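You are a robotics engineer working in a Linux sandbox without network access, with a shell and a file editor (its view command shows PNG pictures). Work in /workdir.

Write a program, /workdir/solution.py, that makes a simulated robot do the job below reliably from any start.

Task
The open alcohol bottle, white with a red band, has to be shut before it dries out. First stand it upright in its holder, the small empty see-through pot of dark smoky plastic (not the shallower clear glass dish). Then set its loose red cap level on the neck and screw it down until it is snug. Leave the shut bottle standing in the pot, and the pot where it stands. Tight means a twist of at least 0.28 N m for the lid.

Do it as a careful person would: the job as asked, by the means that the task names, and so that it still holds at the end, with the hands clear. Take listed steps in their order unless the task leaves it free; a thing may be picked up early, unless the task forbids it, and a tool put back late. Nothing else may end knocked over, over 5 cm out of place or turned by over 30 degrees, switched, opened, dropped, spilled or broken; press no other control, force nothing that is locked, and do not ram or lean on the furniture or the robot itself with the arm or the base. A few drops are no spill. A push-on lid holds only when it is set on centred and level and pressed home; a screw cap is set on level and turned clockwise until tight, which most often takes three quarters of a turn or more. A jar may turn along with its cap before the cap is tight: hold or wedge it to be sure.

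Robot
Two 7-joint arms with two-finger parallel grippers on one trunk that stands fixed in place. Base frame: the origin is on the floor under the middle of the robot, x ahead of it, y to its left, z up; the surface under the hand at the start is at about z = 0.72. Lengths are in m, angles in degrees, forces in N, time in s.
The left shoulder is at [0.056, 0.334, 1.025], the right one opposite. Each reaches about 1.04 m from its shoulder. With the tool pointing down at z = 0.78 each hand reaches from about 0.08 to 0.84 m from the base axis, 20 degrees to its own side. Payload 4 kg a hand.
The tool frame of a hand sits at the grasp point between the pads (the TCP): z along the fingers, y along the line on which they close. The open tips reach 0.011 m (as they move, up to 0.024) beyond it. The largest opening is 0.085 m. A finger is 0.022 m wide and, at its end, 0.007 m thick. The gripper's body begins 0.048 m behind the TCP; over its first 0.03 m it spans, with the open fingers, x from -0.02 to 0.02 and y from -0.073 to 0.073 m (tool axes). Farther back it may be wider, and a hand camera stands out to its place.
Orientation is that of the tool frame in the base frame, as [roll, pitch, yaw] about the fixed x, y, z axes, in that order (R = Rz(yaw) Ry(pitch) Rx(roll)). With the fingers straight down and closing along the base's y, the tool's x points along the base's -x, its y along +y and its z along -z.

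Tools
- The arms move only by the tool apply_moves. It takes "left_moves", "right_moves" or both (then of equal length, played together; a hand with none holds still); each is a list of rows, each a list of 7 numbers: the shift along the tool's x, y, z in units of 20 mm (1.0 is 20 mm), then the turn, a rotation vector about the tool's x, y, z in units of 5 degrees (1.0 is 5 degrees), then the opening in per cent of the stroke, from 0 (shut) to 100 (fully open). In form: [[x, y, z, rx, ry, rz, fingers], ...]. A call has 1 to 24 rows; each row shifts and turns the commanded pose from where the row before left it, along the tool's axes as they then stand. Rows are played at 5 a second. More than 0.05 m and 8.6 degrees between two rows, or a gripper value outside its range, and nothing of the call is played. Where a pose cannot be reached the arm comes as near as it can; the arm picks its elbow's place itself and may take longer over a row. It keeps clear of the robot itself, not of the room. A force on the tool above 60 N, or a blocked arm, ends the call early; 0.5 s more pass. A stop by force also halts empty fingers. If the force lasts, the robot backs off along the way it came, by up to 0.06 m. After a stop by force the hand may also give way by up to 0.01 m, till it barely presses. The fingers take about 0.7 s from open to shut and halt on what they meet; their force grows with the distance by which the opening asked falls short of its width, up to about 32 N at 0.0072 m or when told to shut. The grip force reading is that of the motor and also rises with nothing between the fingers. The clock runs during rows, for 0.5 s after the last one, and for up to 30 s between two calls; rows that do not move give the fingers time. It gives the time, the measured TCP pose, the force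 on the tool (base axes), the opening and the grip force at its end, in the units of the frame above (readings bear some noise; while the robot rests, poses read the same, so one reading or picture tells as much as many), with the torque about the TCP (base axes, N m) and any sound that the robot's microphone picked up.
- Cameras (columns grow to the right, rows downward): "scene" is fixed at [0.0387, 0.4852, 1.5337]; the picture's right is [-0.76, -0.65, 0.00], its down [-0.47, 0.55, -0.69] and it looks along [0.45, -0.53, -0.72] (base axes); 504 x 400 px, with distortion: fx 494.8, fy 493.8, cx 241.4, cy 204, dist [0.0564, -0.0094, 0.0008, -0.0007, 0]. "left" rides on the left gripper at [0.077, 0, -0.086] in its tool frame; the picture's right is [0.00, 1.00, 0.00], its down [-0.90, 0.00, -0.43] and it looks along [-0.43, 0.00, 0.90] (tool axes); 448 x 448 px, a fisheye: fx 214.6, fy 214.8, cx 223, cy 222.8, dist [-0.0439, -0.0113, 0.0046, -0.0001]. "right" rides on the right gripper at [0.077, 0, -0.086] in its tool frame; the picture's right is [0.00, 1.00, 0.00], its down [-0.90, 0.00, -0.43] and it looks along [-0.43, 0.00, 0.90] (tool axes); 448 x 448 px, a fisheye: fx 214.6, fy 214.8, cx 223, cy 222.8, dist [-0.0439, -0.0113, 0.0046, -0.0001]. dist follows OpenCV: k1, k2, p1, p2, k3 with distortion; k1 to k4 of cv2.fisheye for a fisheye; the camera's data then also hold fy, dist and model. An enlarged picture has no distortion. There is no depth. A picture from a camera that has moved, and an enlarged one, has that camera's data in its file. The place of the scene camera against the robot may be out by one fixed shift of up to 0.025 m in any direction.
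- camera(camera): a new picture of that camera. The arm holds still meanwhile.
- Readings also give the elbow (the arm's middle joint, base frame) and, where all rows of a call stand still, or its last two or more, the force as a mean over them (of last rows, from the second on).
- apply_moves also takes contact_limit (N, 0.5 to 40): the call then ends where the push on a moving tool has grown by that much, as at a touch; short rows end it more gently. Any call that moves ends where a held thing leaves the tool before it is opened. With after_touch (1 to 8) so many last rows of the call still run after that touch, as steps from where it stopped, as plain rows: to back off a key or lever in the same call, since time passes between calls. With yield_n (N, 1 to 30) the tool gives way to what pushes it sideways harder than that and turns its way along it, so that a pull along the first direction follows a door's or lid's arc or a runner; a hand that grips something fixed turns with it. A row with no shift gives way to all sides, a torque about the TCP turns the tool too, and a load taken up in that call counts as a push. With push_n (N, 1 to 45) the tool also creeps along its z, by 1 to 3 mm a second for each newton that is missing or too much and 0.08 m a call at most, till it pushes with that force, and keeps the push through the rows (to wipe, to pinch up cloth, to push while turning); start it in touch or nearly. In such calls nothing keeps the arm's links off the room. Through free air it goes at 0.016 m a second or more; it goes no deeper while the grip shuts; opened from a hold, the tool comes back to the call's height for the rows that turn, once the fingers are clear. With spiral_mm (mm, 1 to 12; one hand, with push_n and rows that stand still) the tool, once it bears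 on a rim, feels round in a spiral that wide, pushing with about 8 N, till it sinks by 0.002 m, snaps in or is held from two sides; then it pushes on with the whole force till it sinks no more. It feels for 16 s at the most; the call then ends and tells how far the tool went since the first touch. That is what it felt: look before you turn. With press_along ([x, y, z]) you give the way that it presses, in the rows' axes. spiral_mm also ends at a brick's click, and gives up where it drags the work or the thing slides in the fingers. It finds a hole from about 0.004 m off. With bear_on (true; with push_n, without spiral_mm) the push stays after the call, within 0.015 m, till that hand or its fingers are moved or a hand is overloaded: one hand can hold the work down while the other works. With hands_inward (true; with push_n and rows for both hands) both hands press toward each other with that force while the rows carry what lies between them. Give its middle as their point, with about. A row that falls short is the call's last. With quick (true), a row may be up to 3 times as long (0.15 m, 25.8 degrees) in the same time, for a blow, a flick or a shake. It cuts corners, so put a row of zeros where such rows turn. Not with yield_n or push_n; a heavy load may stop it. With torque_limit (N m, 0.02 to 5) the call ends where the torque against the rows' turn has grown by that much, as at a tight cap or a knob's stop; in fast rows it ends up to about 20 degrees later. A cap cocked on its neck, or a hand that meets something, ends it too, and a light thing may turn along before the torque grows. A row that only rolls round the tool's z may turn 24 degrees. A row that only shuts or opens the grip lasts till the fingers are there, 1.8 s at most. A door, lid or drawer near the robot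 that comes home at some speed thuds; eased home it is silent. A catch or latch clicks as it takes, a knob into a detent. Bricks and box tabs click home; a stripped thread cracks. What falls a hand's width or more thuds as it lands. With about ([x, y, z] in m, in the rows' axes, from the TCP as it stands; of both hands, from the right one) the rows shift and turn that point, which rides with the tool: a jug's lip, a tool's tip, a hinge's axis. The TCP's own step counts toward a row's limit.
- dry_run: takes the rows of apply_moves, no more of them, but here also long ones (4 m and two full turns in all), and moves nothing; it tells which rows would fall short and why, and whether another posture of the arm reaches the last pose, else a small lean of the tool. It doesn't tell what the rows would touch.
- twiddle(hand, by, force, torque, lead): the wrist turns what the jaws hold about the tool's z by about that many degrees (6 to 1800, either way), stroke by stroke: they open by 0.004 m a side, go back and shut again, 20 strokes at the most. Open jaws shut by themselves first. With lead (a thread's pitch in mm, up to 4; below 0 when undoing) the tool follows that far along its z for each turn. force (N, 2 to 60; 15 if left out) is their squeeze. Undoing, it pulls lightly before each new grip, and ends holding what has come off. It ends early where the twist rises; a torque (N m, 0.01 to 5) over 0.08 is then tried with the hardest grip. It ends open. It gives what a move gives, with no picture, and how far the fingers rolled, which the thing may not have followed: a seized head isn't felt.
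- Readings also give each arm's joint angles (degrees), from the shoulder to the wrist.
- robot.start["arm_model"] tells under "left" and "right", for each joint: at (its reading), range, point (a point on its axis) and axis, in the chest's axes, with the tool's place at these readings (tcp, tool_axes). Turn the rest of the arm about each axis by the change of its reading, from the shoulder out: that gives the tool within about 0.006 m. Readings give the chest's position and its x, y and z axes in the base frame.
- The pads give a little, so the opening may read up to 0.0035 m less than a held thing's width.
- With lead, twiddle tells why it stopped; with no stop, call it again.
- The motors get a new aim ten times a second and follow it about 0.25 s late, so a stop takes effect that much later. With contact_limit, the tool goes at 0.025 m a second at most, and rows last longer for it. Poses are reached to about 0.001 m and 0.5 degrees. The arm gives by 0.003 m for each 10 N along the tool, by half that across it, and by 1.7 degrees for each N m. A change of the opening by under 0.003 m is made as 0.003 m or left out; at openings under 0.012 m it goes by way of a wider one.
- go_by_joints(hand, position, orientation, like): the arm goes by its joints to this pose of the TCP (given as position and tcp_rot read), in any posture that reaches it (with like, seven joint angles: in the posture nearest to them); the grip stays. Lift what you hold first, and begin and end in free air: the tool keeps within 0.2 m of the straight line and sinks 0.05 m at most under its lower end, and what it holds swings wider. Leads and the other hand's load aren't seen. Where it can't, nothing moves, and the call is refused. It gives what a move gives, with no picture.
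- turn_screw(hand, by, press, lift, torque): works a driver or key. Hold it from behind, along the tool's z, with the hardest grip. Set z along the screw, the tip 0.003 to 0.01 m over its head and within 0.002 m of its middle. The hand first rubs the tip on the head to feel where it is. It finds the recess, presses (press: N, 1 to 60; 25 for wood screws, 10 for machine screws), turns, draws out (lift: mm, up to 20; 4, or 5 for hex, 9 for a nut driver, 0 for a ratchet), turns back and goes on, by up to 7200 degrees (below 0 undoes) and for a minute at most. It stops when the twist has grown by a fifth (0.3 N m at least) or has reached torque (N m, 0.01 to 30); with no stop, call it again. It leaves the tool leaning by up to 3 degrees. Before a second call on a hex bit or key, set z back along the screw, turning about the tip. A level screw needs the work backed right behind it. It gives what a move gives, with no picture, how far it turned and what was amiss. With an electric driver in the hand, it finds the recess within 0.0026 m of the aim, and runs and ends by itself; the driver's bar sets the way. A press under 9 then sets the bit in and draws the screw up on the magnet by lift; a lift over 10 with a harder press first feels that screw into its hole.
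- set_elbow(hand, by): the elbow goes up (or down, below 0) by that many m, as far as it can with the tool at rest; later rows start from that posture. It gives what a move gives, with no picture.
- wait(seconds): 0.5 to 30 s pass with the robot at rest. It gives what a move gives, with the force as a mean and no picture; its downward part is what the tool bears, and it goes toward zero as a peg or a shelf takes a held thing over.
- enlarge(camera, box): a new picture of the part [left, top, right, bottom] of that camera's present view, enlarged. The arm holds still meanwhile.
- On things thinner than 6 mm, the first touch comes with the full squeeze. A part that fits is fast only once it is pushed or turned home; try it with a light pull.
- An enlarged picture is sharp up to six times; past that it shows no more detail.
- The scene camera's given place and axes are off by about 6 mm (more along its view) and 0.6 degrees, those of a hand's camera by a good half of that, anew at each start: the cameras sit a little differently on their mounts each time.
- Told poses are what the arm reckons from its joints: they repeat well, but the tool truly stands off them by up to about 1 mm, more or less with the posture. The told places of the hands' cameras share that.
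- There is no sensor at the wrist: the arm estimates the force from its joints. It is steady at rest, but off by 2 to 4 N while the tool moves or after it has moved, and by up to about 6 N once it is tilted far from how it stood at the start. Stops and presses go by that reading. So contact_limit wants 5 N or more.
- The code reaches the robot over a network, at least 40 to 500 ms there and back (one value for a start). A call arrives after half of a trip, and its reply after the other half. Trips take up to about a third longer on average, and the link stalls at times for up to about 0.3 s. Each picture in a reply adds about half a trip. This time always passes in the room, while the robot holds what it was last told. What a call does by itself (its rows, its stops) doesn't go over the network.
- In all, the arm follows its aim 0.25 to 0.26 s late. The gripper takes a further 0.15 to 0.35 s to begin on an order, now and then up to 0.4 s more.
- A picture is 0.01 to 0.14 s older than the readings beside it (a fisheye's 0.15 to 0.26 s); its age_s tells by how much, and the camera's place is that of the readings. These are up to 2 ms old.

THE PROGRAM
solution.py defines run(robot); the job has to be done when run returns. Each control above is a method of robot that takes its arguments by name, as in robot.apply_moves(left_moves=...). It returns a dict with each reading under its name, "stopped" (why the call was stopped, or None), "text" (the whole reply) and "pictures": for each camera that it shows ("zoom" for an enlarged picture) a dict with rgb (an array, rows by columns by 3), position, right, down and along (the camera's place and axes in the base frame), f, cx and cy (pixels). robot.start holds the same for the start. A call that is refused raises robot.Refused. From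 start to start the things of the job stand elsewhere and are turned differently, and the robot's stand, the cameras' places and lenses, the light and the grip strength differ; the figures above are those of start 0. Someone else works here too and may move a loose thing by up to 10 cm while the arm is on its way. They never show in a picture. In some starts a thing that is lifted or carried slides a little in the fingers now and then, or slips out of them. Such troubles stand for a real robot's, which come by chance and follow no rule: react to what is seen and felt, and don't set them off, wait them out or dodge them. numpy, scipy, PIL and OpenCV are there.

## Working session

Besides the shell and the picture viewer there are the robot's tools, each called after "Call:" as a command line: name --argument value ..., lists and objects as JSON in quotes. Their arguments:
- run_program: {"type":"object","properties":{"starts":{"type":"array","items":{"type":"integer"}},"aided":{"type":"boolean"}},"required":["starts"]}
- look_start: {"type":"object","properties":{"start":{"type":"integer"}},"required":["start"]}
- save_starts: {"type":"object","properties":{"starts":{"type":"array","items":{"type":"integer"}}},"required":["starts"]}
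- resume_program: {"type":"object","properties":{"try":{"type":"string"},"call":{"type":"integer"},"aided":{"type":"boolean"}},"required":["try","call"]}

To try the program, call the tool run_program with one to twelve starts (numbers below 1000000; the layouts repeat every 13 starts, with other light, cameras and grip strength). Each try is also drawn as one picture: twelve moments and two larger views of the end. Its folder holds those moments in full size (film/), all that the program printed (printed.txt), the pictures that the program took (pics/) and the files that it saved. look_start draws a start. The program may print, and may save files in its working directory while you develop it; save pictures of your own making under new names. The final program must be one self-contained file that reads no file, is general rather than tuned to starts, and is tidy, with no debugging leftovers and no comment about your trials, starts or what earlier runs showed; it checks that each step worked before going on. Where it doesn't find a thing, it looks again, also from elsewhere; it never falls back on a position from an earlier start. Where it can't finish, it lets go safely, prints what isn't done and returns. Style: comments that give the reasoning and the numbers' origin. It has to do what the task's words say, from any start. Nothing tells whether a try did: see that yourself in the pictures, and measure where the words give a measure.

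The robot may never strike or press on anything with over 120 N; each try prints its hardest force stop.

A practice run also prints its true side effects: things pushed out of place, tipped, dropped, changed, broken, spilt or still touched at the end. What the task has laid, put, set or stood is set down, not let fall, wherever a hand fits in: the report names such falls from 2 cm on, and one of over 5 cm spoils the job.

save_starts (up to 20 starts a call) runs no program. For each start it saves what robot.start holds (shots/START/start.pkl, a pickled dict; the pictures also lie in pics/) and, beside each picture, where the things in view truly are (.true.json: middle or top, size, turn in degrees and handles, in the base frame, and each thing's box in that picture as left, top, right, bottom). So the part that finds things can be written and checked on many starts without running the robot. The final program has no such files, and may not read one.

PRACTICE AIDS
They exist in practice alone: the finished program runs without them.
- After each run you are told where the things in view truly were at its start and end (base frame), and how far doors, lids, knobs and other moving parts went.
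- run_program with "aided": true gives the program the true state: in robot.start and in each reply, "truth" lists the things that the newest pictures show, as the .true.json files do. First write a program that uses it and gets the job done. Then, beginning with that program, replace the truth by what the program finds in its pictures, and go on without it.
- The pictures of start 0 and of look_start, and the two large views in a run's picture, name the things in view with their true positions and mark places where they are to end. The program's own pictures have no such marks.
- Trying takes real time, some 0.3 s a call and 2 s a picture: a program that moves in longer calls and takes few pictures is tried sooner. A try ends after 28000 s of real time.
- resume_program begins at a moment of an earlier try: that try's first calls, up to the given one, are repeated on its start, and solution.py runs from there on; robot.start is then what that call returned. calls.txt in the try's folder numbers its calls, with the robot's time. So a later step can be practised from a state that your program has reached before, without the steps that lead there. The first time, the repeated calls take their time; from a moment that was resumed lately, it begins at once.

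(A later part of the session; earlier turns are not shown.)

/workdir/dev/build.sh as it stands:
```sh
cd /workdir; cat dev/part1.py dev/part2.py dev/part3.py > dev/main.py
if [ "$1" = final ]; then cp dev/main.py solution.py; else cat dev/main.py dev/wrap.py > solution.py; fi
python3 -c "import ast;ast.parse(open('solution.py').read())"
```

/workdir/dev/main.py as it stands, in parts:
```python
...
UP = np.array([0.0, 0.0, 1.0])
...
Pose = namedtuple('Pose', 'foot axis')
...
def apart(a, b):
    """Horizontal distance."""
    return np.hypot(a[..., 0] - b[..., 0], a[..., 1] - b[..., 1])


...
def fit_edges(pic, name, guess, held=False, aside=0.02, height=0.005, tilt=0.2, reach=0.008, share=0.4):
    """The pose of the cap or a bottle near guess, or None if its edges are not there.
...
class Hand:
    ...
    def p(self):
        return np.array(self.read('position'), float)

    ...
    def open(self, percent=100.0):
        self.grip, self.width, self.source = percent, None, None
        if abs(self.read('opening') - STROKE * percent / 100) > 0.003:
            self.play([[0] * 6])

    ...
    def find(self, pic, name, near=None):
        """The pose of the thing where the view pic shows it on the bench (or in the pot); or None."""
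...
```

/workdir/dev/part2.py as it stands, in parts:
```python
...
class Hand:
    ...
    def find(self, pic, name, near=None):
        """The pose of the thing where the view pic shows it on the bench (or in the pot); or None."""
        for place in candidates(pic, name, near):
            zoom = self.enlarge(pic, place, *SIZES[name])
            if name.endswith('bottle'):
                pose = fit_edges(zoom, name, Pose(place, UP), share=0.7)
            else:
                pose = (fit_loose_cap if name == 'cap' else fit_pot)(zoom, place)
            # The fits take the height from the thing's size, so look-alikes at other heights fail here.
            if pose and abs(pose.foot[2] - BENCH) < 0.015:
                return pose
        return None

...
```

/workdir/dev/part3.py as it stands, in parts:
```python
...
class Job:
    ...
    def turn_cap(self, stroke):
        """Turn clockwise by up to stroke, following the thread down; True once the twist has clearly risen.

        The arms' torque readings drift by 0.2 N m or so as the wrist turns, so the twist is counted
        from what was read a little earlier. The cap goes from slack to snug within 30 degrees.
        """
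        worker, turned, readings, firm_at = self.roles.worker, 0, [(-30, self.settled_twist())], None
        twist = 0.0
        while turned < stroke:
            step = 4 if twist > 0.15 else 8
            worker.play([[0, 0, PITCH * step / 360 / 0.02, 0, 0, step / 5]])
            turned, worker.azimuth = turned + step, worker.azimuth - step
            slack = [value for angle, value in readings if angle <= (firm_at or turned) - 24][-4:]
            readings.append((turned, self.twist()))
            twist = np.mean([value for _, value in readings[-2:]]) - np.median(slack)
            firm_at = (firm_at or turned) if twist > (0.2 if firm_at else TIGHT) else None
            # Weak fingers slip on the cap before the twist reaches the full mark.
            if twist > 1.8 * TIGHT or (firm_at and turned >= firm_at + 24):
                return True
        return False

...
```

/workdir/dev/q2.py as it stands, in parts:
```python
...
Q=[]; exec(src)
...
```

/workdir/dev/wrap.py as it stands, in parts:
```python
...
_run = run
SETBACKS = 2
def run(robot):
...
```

```bash
cd /workdir && sed -n '87,$p' runs/019_start3/log.txt | sed 's/ q \[.*el [0-9.]*//' | cut -c1-250
```

```text
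 119.1    # fit_edges cap p039 [491.7, 358.8, 905.5] lean 0.0
 121.9 l set_cap>move [0.4402, 0.2442, 0.9339] yaw 64.7 F [1.0, 0.8, 1.3] Mz 0.15 -0.17 op 0.0292 24.4   b [0.44, 0.247, 0.798] y53 t0 c [0.441, 0.246, 0.914] y-64 t0 p [0.439, 0.247, 0.745] y-30 t0
 123.5 l set_cap>move [0.4389, 0.2445, 0.9079] yaw 64.7 F [0.8, 0.6, 0.7] Mz 0.07 -0.18 op 0.0292 24.0   b [0.44, 0.246, 0.798] y53 t0 c [0.439, 0.246, 0.888] y-64 t0 p [0.439, 0.247, 0.745] y-30 t0
 124.7    # fit_edges bottle p041 [442.1, 247.3, 723.8] lean 0.0
 124.7    # fit_edges cap p042 [441.7, 247.5, 879.8] lean 0.0
 124.7    # cap_height  p042 0.008
 124.7    # fit_edges bottle p044 [440.7, 246.8, 721.6] lean 0.0
 124.7    # fit_edges cap p045 [440.2, 247.3, 878.9] lean 0.0
 124.7    # cap_over_mouth  p045 [-0.8, -0.2, 8.0]
 127.9 l set_cap>move [0.4402, 0.2447, 0.9033] yaw 64.7 F [0.2, 0.2, 1.5] Mz 0.25 -0.17 op 0.0292 23.6   b [0.44, 0.246, 0.798] y53 t0 c [0.441, 0.247, 0.883] y-64 t0 p [0.439, 0.247, 0.745] y-30 t0
 129.1    # fit_edges bottle p047 [442.1, 247.4, 723.8] lean 0.0
 129.1    # fit_edges cap p048 [442.4, 248.4, 875.3] lean 0.1
 129.1    # cap_height  p048 0.004
 129.1    # fit_edges bottle p050 [440.7, 246.9, 722.0] lean 0.0
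 129.1    # fit_edges cap p051 [441.2, 247.7, 873.8] lean 0.0
 129.1    # cap_over_mouth  p051 [0.5, 0.6, 3.5]
 132.2 l set_cap>move [0.4394, 0.2444, 0.9022] yaw 64.7 F [0.0, -0.5, 1.1] Mz 0.24 -0.17 op 0.0292 23.6   b [0.44, 0.246, 0.798] y53 t0 c [0.44, 0.246, 0.882] y-64 t0 p [0.439, 0.247, 0.745] y-30 t0
 133.4    # fit_edges bottle p053 [442.0, 247.4, 723.9] lean 0.0
 133.4    # fit_edges cap p054 [442.1, 248.1, 874.2] lean 0.0
 133.4    # cap_height  p054 0.002
 133.4    # fit_edges bottle p056 [440.7, 246.9, 722.2] lean 0.0
 133.4    # fit_edges cap p057 [440.3, 247.0, 872.5] lean 0.0
 133.4    # cap_over_mouth  p057 [-0.4, 0.1, 2.4]
 138.1 l set_cap>lower>move [0.4398, 0.2443, 0.8906] yaw 64.7 F [0.3, 0.6, 1.8] Mz 0.05 -0.24 op 0.0292 24.0 STOP stopped in row 9 (left hand): the force on the tool changed by as much as w  b [0.44, 0.246, 0.798] y53 t0 c [0.44, 0.246, 0.871] y-64 t
 139.3    # fit_edges bottle p059 [441.9, 247.4, 723.8] lean 0.0
 139.3    # fit_edges cap p060 [441.9, 247.3, 862.2] lean 0.0
 139.3    # cap_height  p060 -0.010
 141.7 l set_cap>open [0.4398, 0.2443, 0.8906] yaw 65.2 F [0.4, 0.5, 1.5] Mz 0.06 -0.25 op 0.0512 0.1   b [0.44, 0.246, 0.798] y53 t0 c [0.44, 0.246, 0.871] y-63 t0 p [0.439, 0.247, 0.745] y-30 t0
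 142.8 l tighten>rise>move [0.4391, 0.2444, 0.9199] yaw 65.2 F [-1.0, 0.5, 0.3] Mz 0.14 -0.25 op 0.0512 0.0   b [0.44, 0.246, 0.798] y53 t0 c [0.44, 0.246, 0.871] y-63 t0 p [0.439, 0.247, 0.745] y-30 t0
 146.0 l tighten>move [0.4412, 0.2469, 0.9203] yaw 141.7 F [-0.2, -0.3, 0.9] Mz 0.12 -0.25 op 0.0512 0.0   b [0.44, 0.246, 0.798] y53 t0 c [0.44, 0.246, 0.871] y-63 t0 p [0.439, 0.247, 0.745] y-30 t0
 146.0    # fit_edges cap p062 [441.5, 247.7, 861.6] lean 0.0
 148.8 l tighten>lower>move [0.4412, 0.2478, 0.8859] yaw 141.6 F [0.4, 0.5, 0.3] Mz 0.26 -0.25 op 0.0512 0.0   b [0.44, 0.246, 0.798] y53 t0 c [0.44, 0.246, 0.871] y-63 t0 p [0.439, 0.247, 0.745] y-30 t0
 150.3 l tighten>shut_on [0.4409, 0.2473, 0.8865] yaw 141.6 F [-0.1, 0.1, 0.6] Mz 0.04 -0.26 op 0.0292 23.8   b [0.44, 0.247, 0.798] y53 t0 c [0.441, 0.247, 0.871] y-63 t0 p [0.439, 0.247, 0.745] y-30 t0
 154.0    # settled_twist  p062 0.152
 154.9 l tighten>turn_cap [0.441, 0.2473, 0.8864] yaw 133.5 F [-1.0, -0.7, 0.6] Mz 0.08 -0.41 op 0.0292 23.8   b [0.44, 0.247, 0.798] y53 t0 c [0.441, 0.247, 0.87] y-72 t0 p [0.439, 0.247, 0.745] y-30 t0
 155.8 l tighten>turn_cap [0.4411, 0.2473, 0.8863] yaw 125.6 F [-1.6, -0.6, 0.0] Mz 0.15 -0.26 op 0.0292 23.5   b [0.441, 0.247, 0.798] y53 t0 c [0.441, 0.247, 0.87] y-79 t0 p [0.439, 0.247, 0.745] y-30 t0
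 156.8 l tighten>turn_cap [0.4414, 0.2476, 0.8862] yaw 117.9 F [-1.0, -0.6, 0.8] Mz 0.18 -0.27 op 0.0292 23.8   b [0.441, 0.247, 0.798] y53 t0 c [0.441, 0.247, 0.87] y-87 t0 p [0.439, 0.247, 0.745] y-30 t0
 157.7 l tighten>turn_cap [0.4411, 0.2475, 0.8861] yaw 109.8 F [-0.9, -0.4, 0.7] Mz 0.11 -0.17 op 0.0292 24.0   b [0.44, 0.247, 0.798] y53 t0 c [0.441, 0.247, 0.87] y-95 t0 p [0.439, 0.247, 0.745] y-30 t0
 158.6 l tighten>turn_cap [0.4412, 0.2473, 0.8861] yaw 101.9 F [-0.1, -1.1, 1.4] Mz 0.09 -0.16 op 0.0292 24.0   b [0.44, 0.247, 0.798] y53 t0 c [0.441, 0.247, 0.87] y-103 t0 p [0.439, 0.247, 0.745] y-30 t0
 159.5 l tighten>turn_cap [0.4413, 0.2474, 0.886] yaw 93.9 F [-0.9, -0.5, -0.2] Mz 0.23 -0.1 op 0.0292 23.8   b [0.44, 0.247, 0.798] y53 t0 c [0.441, 0.247, 0.87] y-111 t0 p [0.439, 0.247, 0.745] y-30 t0
 160.6 l tighten>turn_cap [0.4413, 0.2478, 0.886] yaw 85.7 F [-1.4, -0.6, 1.7] Mz 0.13 -0.08 op 0.0292 24.6   b [0.44, 0.247, 0.798] y53 t0 c [0.441, 0.247, 0.87] y-119 t0 p [0.439, 0.247, 0.745] y-30 t0
 161.6 l tighten>turn_cap [0.4415, 0.248, 0.8859] yaw 77.7 F [-1.5, -1.0, 1.3] Mz 0.08 -0.12 op 0.0292 23.6   b [0.44, 0.247, 0.798] y53 t0 c [0.441, 0.247, 0.87] y-127 t0 p [0.439, 0.247, 0.745] y-30 t0
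 162.5 l tighten>turn_cap [0.4414, 0.2476, 0.8858] yaw 69.6 F [-1.2, -0.8, 0.6] Mz 0.08 -0.16 op 0.0292 23.7   b [0.44, 0.247, 0.798] y53 t0 c [0.441, 0.247, 0.87] y-135 t0 p [0.439, 0.247, 0.745] y-30 t0
 163.5 l tighten>turn_cap [0.4414, 0.2475, 0.8857] yaw 61.6 F [-0.7, -1.3, 0.7] Mz 0.16 -0.15 op 0.0292 23.3   b [0.44, 0.247, 0.798] y53 t0 c [0.441, 0.247, 0.87] y-143 t0 p [0.439, 0.247, 0.745] y-30 t0
 164.4 l tighten>turn_cap [0.4416, 0.2476, 0.8856] yaw 53.9 F [-2.4, -1.3, 0.8] Mz 0.07 -0.21 op 0.0292 23.8   b [0.44, 0.247, 0.798] y53 t0 c [0.441, 0.247, 0.87] y-151 t0 p [0.439, 0.247, 0.745] y-30 t0
 165.5 l tighten>turn_cap [0.4414, 0.2475, 0.8855] yaw 46.0 F [-0.8, -0.1, 1.6] Mz 0.27 -0.26 op 0.0292 23.7   b [0.44, 0.247, 0.798] y53 t0 c [0.441, 0.247, 0.87] y-159 t0 p [0.439, 0.247, 0.745] y-30 t0
 166.4 l tighten>turn_cap [0.4412, 0.247, 0.8855] yaw 37.8 F [0.0, -0.4, 0.1] Mz 0.17 -0.25 op 0.0292 23.6   b [0.44, 0.247, 0.798] y53 t0 c [0.44, 0.247, 0.869] y-167 t0 p [0.439, 0.247, 0.745] y-30 t0
 167.4 l tighten>turn_cap [0.4414, 0.2472, 0.8854] yaw 29.9 F [-0.6, -2.1, 0.4] Mz 0.14 -0.27 op 0.0292 23.7   b [0.44, 0.247, 0.798] y53 t0 c [0.441, 0.247, 0.869] y-175 t0 p [0.439, 0.247, 0.745] y-30 t0
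 168.3 l tighten>turn_cap [0.4413, 0.2471, 0.8853] yaw 21.7 F [0.4, -0.6, 0.7] Mz 0.18 -0.3 op 0.0292 24.0   b [0.44, 0.247, 0.798] y53 t0 c [0.44, 0.247, 0.869] y177 t0 p [0.439, 0.247, 0.745] y-30 t0
 169.3 l tighten>turn_cap [0.4413, 0.247, 0.8852] yaw 13.7 F [-0.5, -2.3, 2.6] Mz 0.04 -0.31 op 0.0292 23.5   b [0.44, 0.247, 0.798] y53 t0 c [0.44, 0.247, 0.869] y169 t0 p [0.439, 0.247, 0.745] y-30 t0
 170.2 l tighten>turn_cap [0.4409, 0.2474, 0.8851] yaw 5.9 F [1.2, -2.1, -0.3] Mz -0.11 -0.32 op 0.0292 23.8   b [0.44, 0.247, 0.798] y53 t0 c [0.44, 0.247, 0.869] y161 t0 p [0.439, 0.247, 0.745] y-30 t0
 171.2 l tighten>turn_cap [0.4412, 0.2469, 0.885] yaw -2.3 F [0.7, -0.5, 0.5] Mz 0.29 -0.4 op 0.0292 24.3   b [0.44, 0.247, 0.798] y53 t0 c [0.44, 0.247, 0.869] y153 t0 p [0.439, 0.247, 0.745] y-30 t0
 172.1 l tighten>turn_cap [0.4414, 0.2475, 0.885] yaw -10.1 F [-0.6, -2.8, 0.7] Mz 0.18 -0.43 op 0.0292 23.7   b [0.44, 0.247, 0.798] y53 t0 c [0.441, 0.247, 0.869] y145 t0 p [0.439, 0.247, 0.745] y-30 t0
 173.0 l tighten>turn_cap [0.4412, 0.2475, 0.8848] yaw -18.2 F [-0.5, -1.8, 0.4] Mz 0.13 -0.27 op 0.0292 23.4   b [0.44, 0.247, 0.798] y53 t0 c [0.44, 0.247, 0.869] y137 t0 p [0.439, 0.247, 0.745] y-30 t0
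 173.9 l tighten>turn_cap [0.4413, 0.2474, 0.8847] yaw -26.3 F [0.3, -1.4, 1.1] Mz 0.09 -0.25 op 0.0292 23.5   b [0.44, 0.247, 0.798] y53 t0 c [0.44, 0.247, 0.869] y129 t0 p [0.439, 0.247, 0.745] y-30 t0
 175.0 l tighten>turn_cap [0.4415, 0.2473, 0.8847] yaw -34.1 F [0.4, -2.6, 0.4] Mz 0.09 -0.11 op 0.0292 23.8   b [0.44, 0.247, 0.798] y53 t0 c [0.441, 0.247, 0.869] y121 t0 p [0.439, 0.247, 0.745] y-30 t0
 175.9 l tighten>turn_cap [0.4413, 0.2473, 0.8845] yaw -42.1 F [-0.6, -1.4, 1.4] Mz 0.08 -0.05 op 0.0292 23.4   b [0.44, 0.247, 0.798] y53 t0 c [0.441, 0.247, 0.869] y113 t0 p [0.439, 0.247, 0.745] y-30 t0
 176.9 l tighten>turn_cap [0.4417, 0.2473, 0.8845] yaw -50.2 F [-0.2, -2.8, 1.1] Mz 0.23 -0.03 op 0.0292 23.7   b [0.441, 0.247, 0.798] y53 t0 c [0.441, 0.247, 0.869] y105 t0 p [0.439, 0.247, 0.745] y-30 t0
 177.8 l tighten>turn_cap [0.4414, 0.2472, 0.8844] yaw -58.2 F [-0.9, -0.2, 0.5] Mz 0.03 0.02 op 0.0292 23.7   b [0.44, 0.247, 0.798] y53 t0 c [0.441, 0.247, 0.868] y97 t0 p [0.439, 0.247, 0.745] y-30 t0
 178.7 l tighten>turn_cap [0.4413, 0.2472, 0.8843] yaw -66.2 F [-0.6, -1.8, 0.3] Mz 0.14 -0.14 op 0.0292 24.0   b [0.44, 0.247, 0.798] y53 t0 c [0.441, 0.247, 0.868] y89 t0 p [0.439, 0.247, 0.745] y-30 t0
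 179.8 l tighten>turn_cap [0.441, 0.2476, 0.8841] yaw -74.3 F [-0.2, -1.5, 0.6] Mz 0.24 -0.1 op 0.0292 23.6   b [0.44, 0.247, 0.798] y53 t0 c [0.441, 0.248, 0.868] y81 t0 p [0.439, 0.247, 0.745] y-30 t0
 180.8 l tighten>turn_cap [0.4411, 0.2471, 0.884] yaw -82.4 F [-0.7, -1.5, 1.4] Mz 0.24 -0.14 op 0.0292 23.5   b [0.44, 0.247, 0.798] y53 t0 c [0.441, 0.247, 0.868] y73 t0 p [0.439, 0.247, 0.745] y-30 t0
 181.7 l tighten>turn_cap [0.4406, 0.2472, 0.8839] yaw -90.3 F [-0.1, -2.5, 1.2] Mz 0.11 -0.14 op 0.0292 23.7   b [0.44, 0.247, 0.798] y53 t0 c [0.44, 0.248, 0.868] y65 t0 p [0.439, 0.247, 0.745] y-30 t0
 182.6 l tighten>turn_cap [0.4411, 0.247, 0.8839] yaw -98.1 F [-1.3, -1.0, 0.3] Mz 0.22 -0.15 op 0.0292 23.2   b [0.44, 0.247, 0.798] y53 t0 c [0.441, 0.247, 0.868] y57 t0 p [0.439, 0.247, 0.745] y-30 t0
 183.6 l tighten>turn_cap [0.4411, 0.2472, 0.8838] yaw -106.0 F [-0.9, -1.4, 0.6] Mz 0.27 -0.22 op 0.0292 24.0   b [0.441, 0.247, 0.798] y52 t0 c [0.441, 0.247, 0.868] y49 t0 p [0.439, 0.247, 0.745] y-30 t0
 184.5 l tighten>turn_cap [0.4412, 0.2473, 0.8837] yaw -113.8 F [-1.2, -1.5, 0.9] Mz 0.42 -0.33 op 0.0292 24.3   b [0.441, 0.247, 0.798] y51 t0 c [0.441, 0.247, 0.868] y41 t0 p [0.439, 0.247, 0.745] y-30 t0
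 185.4 l tighten>turn_cap [0.4413, 0.2472, 0.8837] yaw -117.5 F [-0.5, -1.3, 1.3] Mz 0.43 -0.4 op 0.0292 24.2   b [0.441, 0.247, 0.798] y51 t0 c [0.441, 0.247, 0.868] y37 t0 p [0.439, 0.247, 0.745] y-30 t0
 186.3 l tighten>turn_cap [0.4416, 0.2476, 0.8836] yaw -121.5 F [-0.8, -1.1, 2.3] Mz 0.56 -0.48 op 0.0292 24.0   b [0.441, 0.247, 0.798] y50 t0 c [0.441, 0.248, 0.868] y33 t0 p [0.439, 0.247, 0.745] y-30 t0
 187.3 l tighten>turn_cap [0.4415, 0.2476, 0.8835] yaw -125.6 F [-1.9, -0.6, 1.4] Mz 0.69 -0.56 op 0.0292 23.9   b [0.441, 0.248, 0.798] y49 t0 c [0.441, 0.248, 0.868] y29 t0 p [0.439, 0.247, 0.745] y-30 t0
 188.2 l tighten>turn_cap [0.4413, 0.2477, 0.8835] yaw -129.5 F [0.0, -0.2, 0.2] Mz 0.65 -0.6 op 0.0292 23.6   b [0.441, 0.248, 0.798] y49 t0 c [0.441, 0.248, 0.868] y25 t0 p [0.439, 0.247, 0.745] y-30 t0
 189.1 l tighten>turn_cap [0.4413, 0.2476, 0.8834] yaw -133.4 F [0.2, 0.6, -1.2] Mz 0.75 -0.64 op 0.0292 23.8   b [0.441, 0.247, 0.798] y49 t0 c [0.441, 0.248, 0.868] y22 t0 p [0.439, 0.247, 0.745] y-30 t0
 190.0 l tighten>turn_cap [0.4415, 0.2479, 0.8834] yaw -137.1 F [-0.1, 0.1, 0.5] Mz 0.59 -0.75 op 0.0292 23.7   b [0.441, 0.247, 0.798] y49 t0 c [0.441, 0.247, 0.868] y21 t0 p [0.439, 0.247, 0.745] y-30 t0
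 190.0    # turn_cap  p062 True
 193.7    # settled_twist  p062 0.663
 195.0 l tighten>open [0.4414, 0.2477, 0.8834] yaw -138.2 F [-0.8, 0.7, 0.7] Mz 0.1 -0.03 op 0.0516 0.0   b [0.44, 0.247, 0.798] y50 t0 c [0.441, 0.247, 0.868] y23 t0 p [0.439, 0.247, 0.745] y-30 t0
 198.8    # settled_twist  p062 0.077
 199.9 l tighten>rise>move [0.4411, 0.2478, 0.9206] yaw -138.2 F [0.8, -0.8, -1.5] Mz 0.08 -0.05 op 0.0516 0.0   b [0.44, 0.247, 0.798] y50 t0 c [0.441, 0.247, 0.868] y23 t0 p [0.439, 0.247, 0.745] y-30 t0
 199.9    # fit_edges bottle p064 [442.4, 248.3, 723.7] lean 0.0
 199.9    # fit_edges cap p065 [442.2, 248.1, 859.2] lean 0.5
 202.4 l clear_hands>release_bottle>put_down>rise>move [0.4416, 0.2479, 0.9889] yaw -138.2 F [0.2, 0.0, 0.7] Mz 0.0 -0.04 op 0.0516 0.0   b [0.44, 0.247, 0.798] y50 t0 c [0.441, 0.247, 0.868] y23 t0 p [0.439, 0.247, 0.745] y-30 t0
 204.8 l clear_hands>release_bottle>move [0.502, 0.3789, 0.9895] yaw -138.2 F [-0.7, -0.2, 0.5] Mz 0.06 -0.04 op 0.0516 0.0   b [0.44, 0.247, 0.798] y50 t0 c [0.441, 0.247, 0.868] y23 t0 p [0.439, 0.247, 0.745] y-30 t0
 206.3 r clear_hands>release_bottle>open [0.4388, 0.2436, 0.799] yaw 62.2 F [2.2, 5.9, 1.9] Mz 0.05 -0.04 op 0.0852 0.0   b [0.44, 0.247, 0.798] y50 t0 c [0.44, 0.247, 0.867] y23 t0 p [0.439, 0.247, 0.745] y-30 t0
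 208.0 r clear_hands>release_bottle>move [0.4178, 0.1985, 0.7996] yaw 62.6 F [0.6, 6.3, 1.8] Mz 0.05 -0.43 op 0.0852 0.0   b [0.44, 0.247, 0.798] y50 t0 c [0.44, 0.247, 0.867] y23 t0 p [0.439, 0.247, 0.745] y-30 t0
 211.5 r clear_hands>release_bottle>park>travel>rise>move [0.4186, 0.1985, 0.9885] yaw 62.3 F [0.8, 5.3, 1.0] Mz 0.06 -0.17 op 0.0852 0.1   b [0.44, 0.247, 0.798] y50 t0 c [0.44, 0.247, 0.867] y23 t0 p [0.439, 0.247, 0.745] y-30 t0
 220.1 r clear_hands>release_bottle>park>travel [0.3596, -0.5803, 1.0496] yaw 50.6 F [-1.7, 0.2, -0.2] Mz 0.16 -0.09 op 0.0852 0.1   b [0.44, 0.247, 0.798] y50 t0 c [0.44, 0.247, 0.867] y23 t0 p [0.439, 0.247, 0.745] y-30 t0
 224.3 l bottle_in_pot>travel [0.4408, 0.2471, 0.9898] yaw -103.1 F [0.2, 0.4, 0.5] Mz 0.14 -0.14 op 0.0516 0.0   b [0.44, 0.247, 0.798] y50 t0 c [0.44, 0.247, 0.867] y23 t0 p [0.439, 0.247, 0.745] y-30 t0
 225.8 l bottle_in_pot>move [0.4258, 0.1858, 0.9304] yaw -103.1 F [-1.4, 0.9, -0.2] Mz 0.23 -0.16 op 0.0516 0.0   b [0.44, 0.247, 0.798] y50 t0 c [0.44, 0.247, 0.867] y23 t0 p [0.439, 0.247, 0.745] y-30 t0
 225.8    # candidates bottle p066 ([444.0, 248.0, 720.0], [436.0, 292.0, 720.0])
 225.8    # fit_edges bottle p067 None
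 225.8    # fit_edges bottle p068 None
 225.8    !!! TROUBLE ('the bottle is not seen standing upright',)
 228.2 l clear_hands>put_down>rise>move [0.4256, 0.1857, 0.991] yaw -103.1 F [0.1, -0.2, -0.1] Mz 0.12 -0.15 op 0.0516 0.0   b [0.44, 0.247, 0.798] y50 t0 c [0.44, 0.247, 0.867] y23 t0 p [0.439, 0.247, 0.745] y-30 t0
 228.2    # candidates bottle p069 ([444.0, 248.0, 720.0])
 228.2    # fit_edges bottle p070 [440.8, 247.3, 723.4] lean 0.0
 234.5 l bottle_in_pot>travel [0.4402, 0.2471, 0.9897] yaw -3.1 F [-0.3, -0.5, 0.8] Mz 0.03 -0.13 op 0.0516 0.0   b [0.44, 0.247, 0.798] y50 t0 c [0.44, 0.247, 0.867] y23 t0 p [0.439, 0.247, 0.745] y-30 t0
 235.8 l bottle_in_pot>move [0.5047, 0.2443, 0.9303] yaw -3.2 F [0.0, -1.1, 1.2] Mz 0.12 0.0 op 0.0516 0.0   b [0.44, 0.247, 0.798] y50 t0 c [0.44, 0.247, 0.867] y23 t0 p [0.439, 0.247, 0.745] y-30 t0
 235.8    # candidates bottle p071 ([440.0, 248.0, 720.0], [544.0, -96.0, 720.0], [296.0, -280.0, 720.0])
 235.8    # fit_edges bottle p072 None
 235.8    # fit_edges bottle p073 None
 235.8    # fit_edges bottle p074 None
 235.8    !!! TROUBLE ('the bottle is not seen standing upright',)
 238.7 l clear_hands>put_down>rise>move [0.5037, 0.2447, 0.9908] yaw -3.2 F [-0.3, -0.4, 0.6] Mz 0.14 0.01 op 0.0516 0.0   b [0.44, 0.247, 0.798] y50 t0 c [0.44, 0.247, 0.867] y23 t0 p [0.439, 0.247, 0.745] y-30 t0
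```

View /workdir/runs/019_start3/film.png

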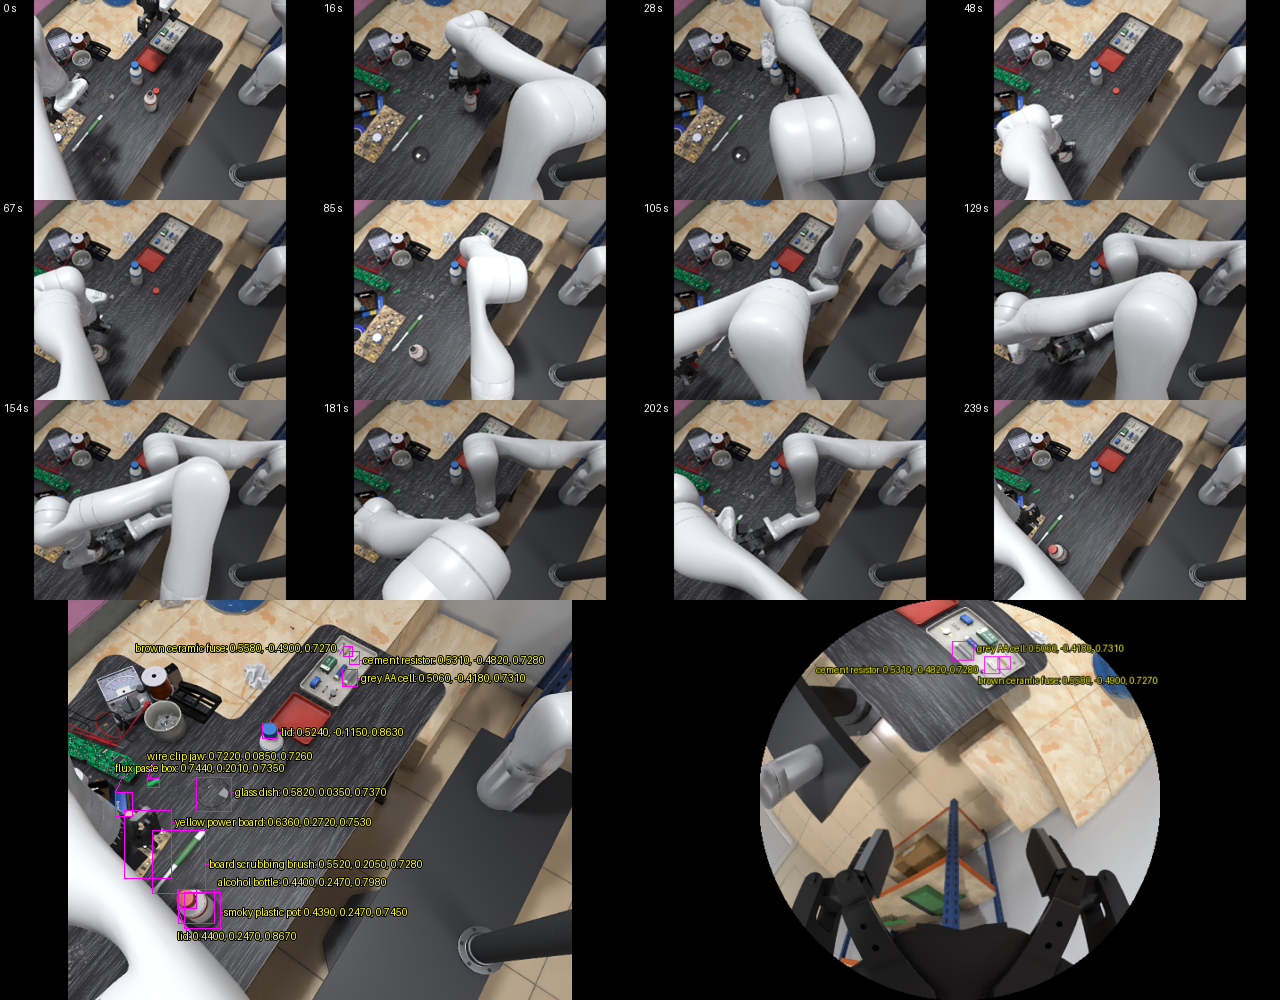

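```bash
cd /workdir && cat > dev/q6.py <<'E'
# agreement of bottle fits in find(), true and false candidates, over logged runs
from q2 import *
import re,ast
for run in sys.argv[1:]:
    L=[l for l in open(run+'/log.txt') if '#' in l]
    for i,l in enumerate(L):
        m=re.match(r'\s*[\d.]+\s+# candidates (bottle|water bottle) p(\d+) (.*)',l)
        if not m: continue
        name,k=m[1],int(m[2]); C=[np.array(c)/1e3 for c in ast.literal_eval('['+m[3].strip()[1:-1]+']')]
        for j,c in enumerate(C):
            if i+1+j>=len(L) or 'fit_edges '+name not in L[i+1+j]: break
            d=pickle.load(open(f'{run}/p{k+1+j:03d}.pkl','rb')) if False else pickle.load(open(run+'/'+re.search(r'p\d\d\d',L[i+1+j])[0]+'.pkl','rb'))
            t=d['truth'].get('bottle' if name=='bottle' else 'water')
            b=np.array(t['centre'])-.074*UP
            P=fit_edges(d['pic'],name,Pose(c,UP),share=0)
            print(run[5:],k,name[:5],'TRUE ' if apart(b,c)<.02 else 'false','q %.2f'%Q[0],np.round((P.foot-b)*1e3,1) if apart(b,c)<.02 else 'z %.3f'%P.foot[2],d['tag'][-32:])
E
python3 dev/q6.py runs/019_start3 runs/018_start5 2>&1 | head -70
```

```text
019_start3 1 bottl TRUE  q 0.98 [-1.6  2.3 -1.5] _bottle>survey>note>find>enlarge
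019_start3 3 water TRUE  q 0.71 [-2.4  0.4 -4.3] _bottle>survey>note>find>enlarge
019_start3 5 bottl TRUE  q 0.97 [-0.  -0.6 -2.9] reach_for>calibrate>find>enlarge
019_start3 7 bottl TRUE  q 0.98 [ 2.9  1.1 -1.8] reach_for>calibrate>find>enlarge
019_start3 9 bottl TRUE  q 0.99 [ 0.   2.7 -2.5] reach_for>calibrate>find>enlarge
019_start3 11 bottl TRUE  q 0.99 [ 0.7  1.  -0.3] ttle>reach_for>note>find>enlarge
019_start3 12 water TRUE  q 0.68 [ 0.3 -0.4 -1.3] ttle>reach_for>note>find>enlarge
019_start3 12 water false q 0.06 z 0.720 ttle>reach_for>note>find>enlarge
019_start3 12 water false q 0.07 z 0.721 ttle>reach_for>note>find>enlarge
019_start3 25 bottl TRUE  q 0.99 [ 1.4  0.2 -0.3] ottle>bottle_in_pot>find>enlarge
019_start3 30 water false q 0.01 z 0.720 _cap>reach_for>note>find>enlarge
019_start3 30 water false q 0.01 z 0.720 _cap>reach_for>note>find>enlarge
019_start3 30 water false q 0.04 z 0.721 _cap>reach_for>note>find>enlarge
019_start3 66 bottl TRUE  q 0.69 [ 1.1  0.4 -0.8] bottle_in_pot>find>enlarge
019_start3 66 bottl false q 0.06 z 0.722 bottle_in_pot>find>enlarge
019_start3 69 bottl TRUE  q 0.70 [ 0.8  0.3 -0.6] _in_pot>survey>note>find>enlarge
019_start3 71 bottl TRUE  q 0.69 [ 1.1  1.6 -1. ] bottle_in_pot>find>enlarge
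019_start3 71 bottl false q 0.05 z 0.720 bottle_in_pot>find>enlarge
019_start3 71 bottl false q 0.08 z 0.720 bottle_in_pot>find>enlarge
018_start5 1 bottl TRUE  q 0.94 [-1.6 -2.7  2.7] _bottle>survey>note>find>enlarge
018_start5 3 water TRUE  q 0.70 [-1.2 -3.9  0.4] _bottle>survey>note>find>enlarge
018_start5 5 bottl TRUE  q 0.99 [-1.2 -2.3  0.9] reach_for>calibrate>find>enlarge
018_start5 7 bottl TRUE  q 0.97 [0.2 1.2 1.6] reach_for>calibrate>find>enlarge
018_start5 9 bottl TRUE  q 0.93 [-3.9  1.   0.7] reach_for>calibrate>find>enlarge
018_start5 11 bottl TRUE  q 0.97 [-1.6 -0.   0.2] ttle>reach_for>note>find>enlarge
018_start5 12 water TRUE  q 0.70 [-0.6  0.6 -1.8] ttle>reach_for>note>find>enlarge
018_start5 17 bottl TRUE  q 0.97 [-1.5 -0.9  0.7] _in_pot>survey>note>find>enlarge
018_start5 19 bottl TRUE  q 0.96 [-1.8 -0.9 -3.2] ottle>bottle_in_pot>find>enlarge
018_start5 21 bottl TRUE  q 0.97 [-1.6 -0.   0.5] ttle>reach_for>note>find>enlarge
018_start5 22 water TRUE  q 0.95 [-2.   0.5 -1.4] ttle>reach_for>note>find>enlarge
018_start5 35 bottl TRUE  q 1.00 [-1.4 -0.2 -0.2] ottle>bottle_in_pot>find>enlarge
018_start5 53 water TRUE  q 0.64 [-2.5  0.5 -0.5] _cap>reach_for>note>find>enlarge
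018_start5 53 water false q 0.04 z 0.720 _cap>reach_for>note>find>enlarge
018_start5 53 water false q 0.09 z 0.719 _cap>reach_for>note>find>enlarge
018_start5 78 water TRUE  q 0.67 [-1.9 -0.5 -2. ] _cap>reach_for>note>find>enlarge
018_start5 78 water false q 0.02 z 0.720 _cap>reach_for>note>find>enlarge
018_start5 78 water false q 0.10 z 0.721 _cap>reach_for>note>find>enlarge
018_start5 111 water TRUE  q 1.00 [-4.1  1.9  3.6] _cap>reach_for>note>find>enlarge
018_start5 162 water TRUE  q 0.75 [-0.1 -1.  -0.9] _cap>reach_for>note>find>enlarge
```

```bash
cd /workdir && sed -i "s/pose = fit_edges(zoom, name, Pose(place, UP), share=0.7)/pose = fit_edges(zoom, name, Pose(place, UP), share=0.5)  # a cap hides a third of the edges/" dev/part2.py && sed -i 's/if twist > 1.8 \* TIGHT or/if twist > 1.6 * TIGHT or/' dev/part3.py && sed -i 's/^SETBACKS = 2/SETBACKS = 3/' dev/wrap.py && sh dev/build.sh && rm -rf runs/00* runs/011* runs/012* runs/013* && df -h . | tail -1
```

```text
/dev/vda        252G  2.5G   79G   4% /
```

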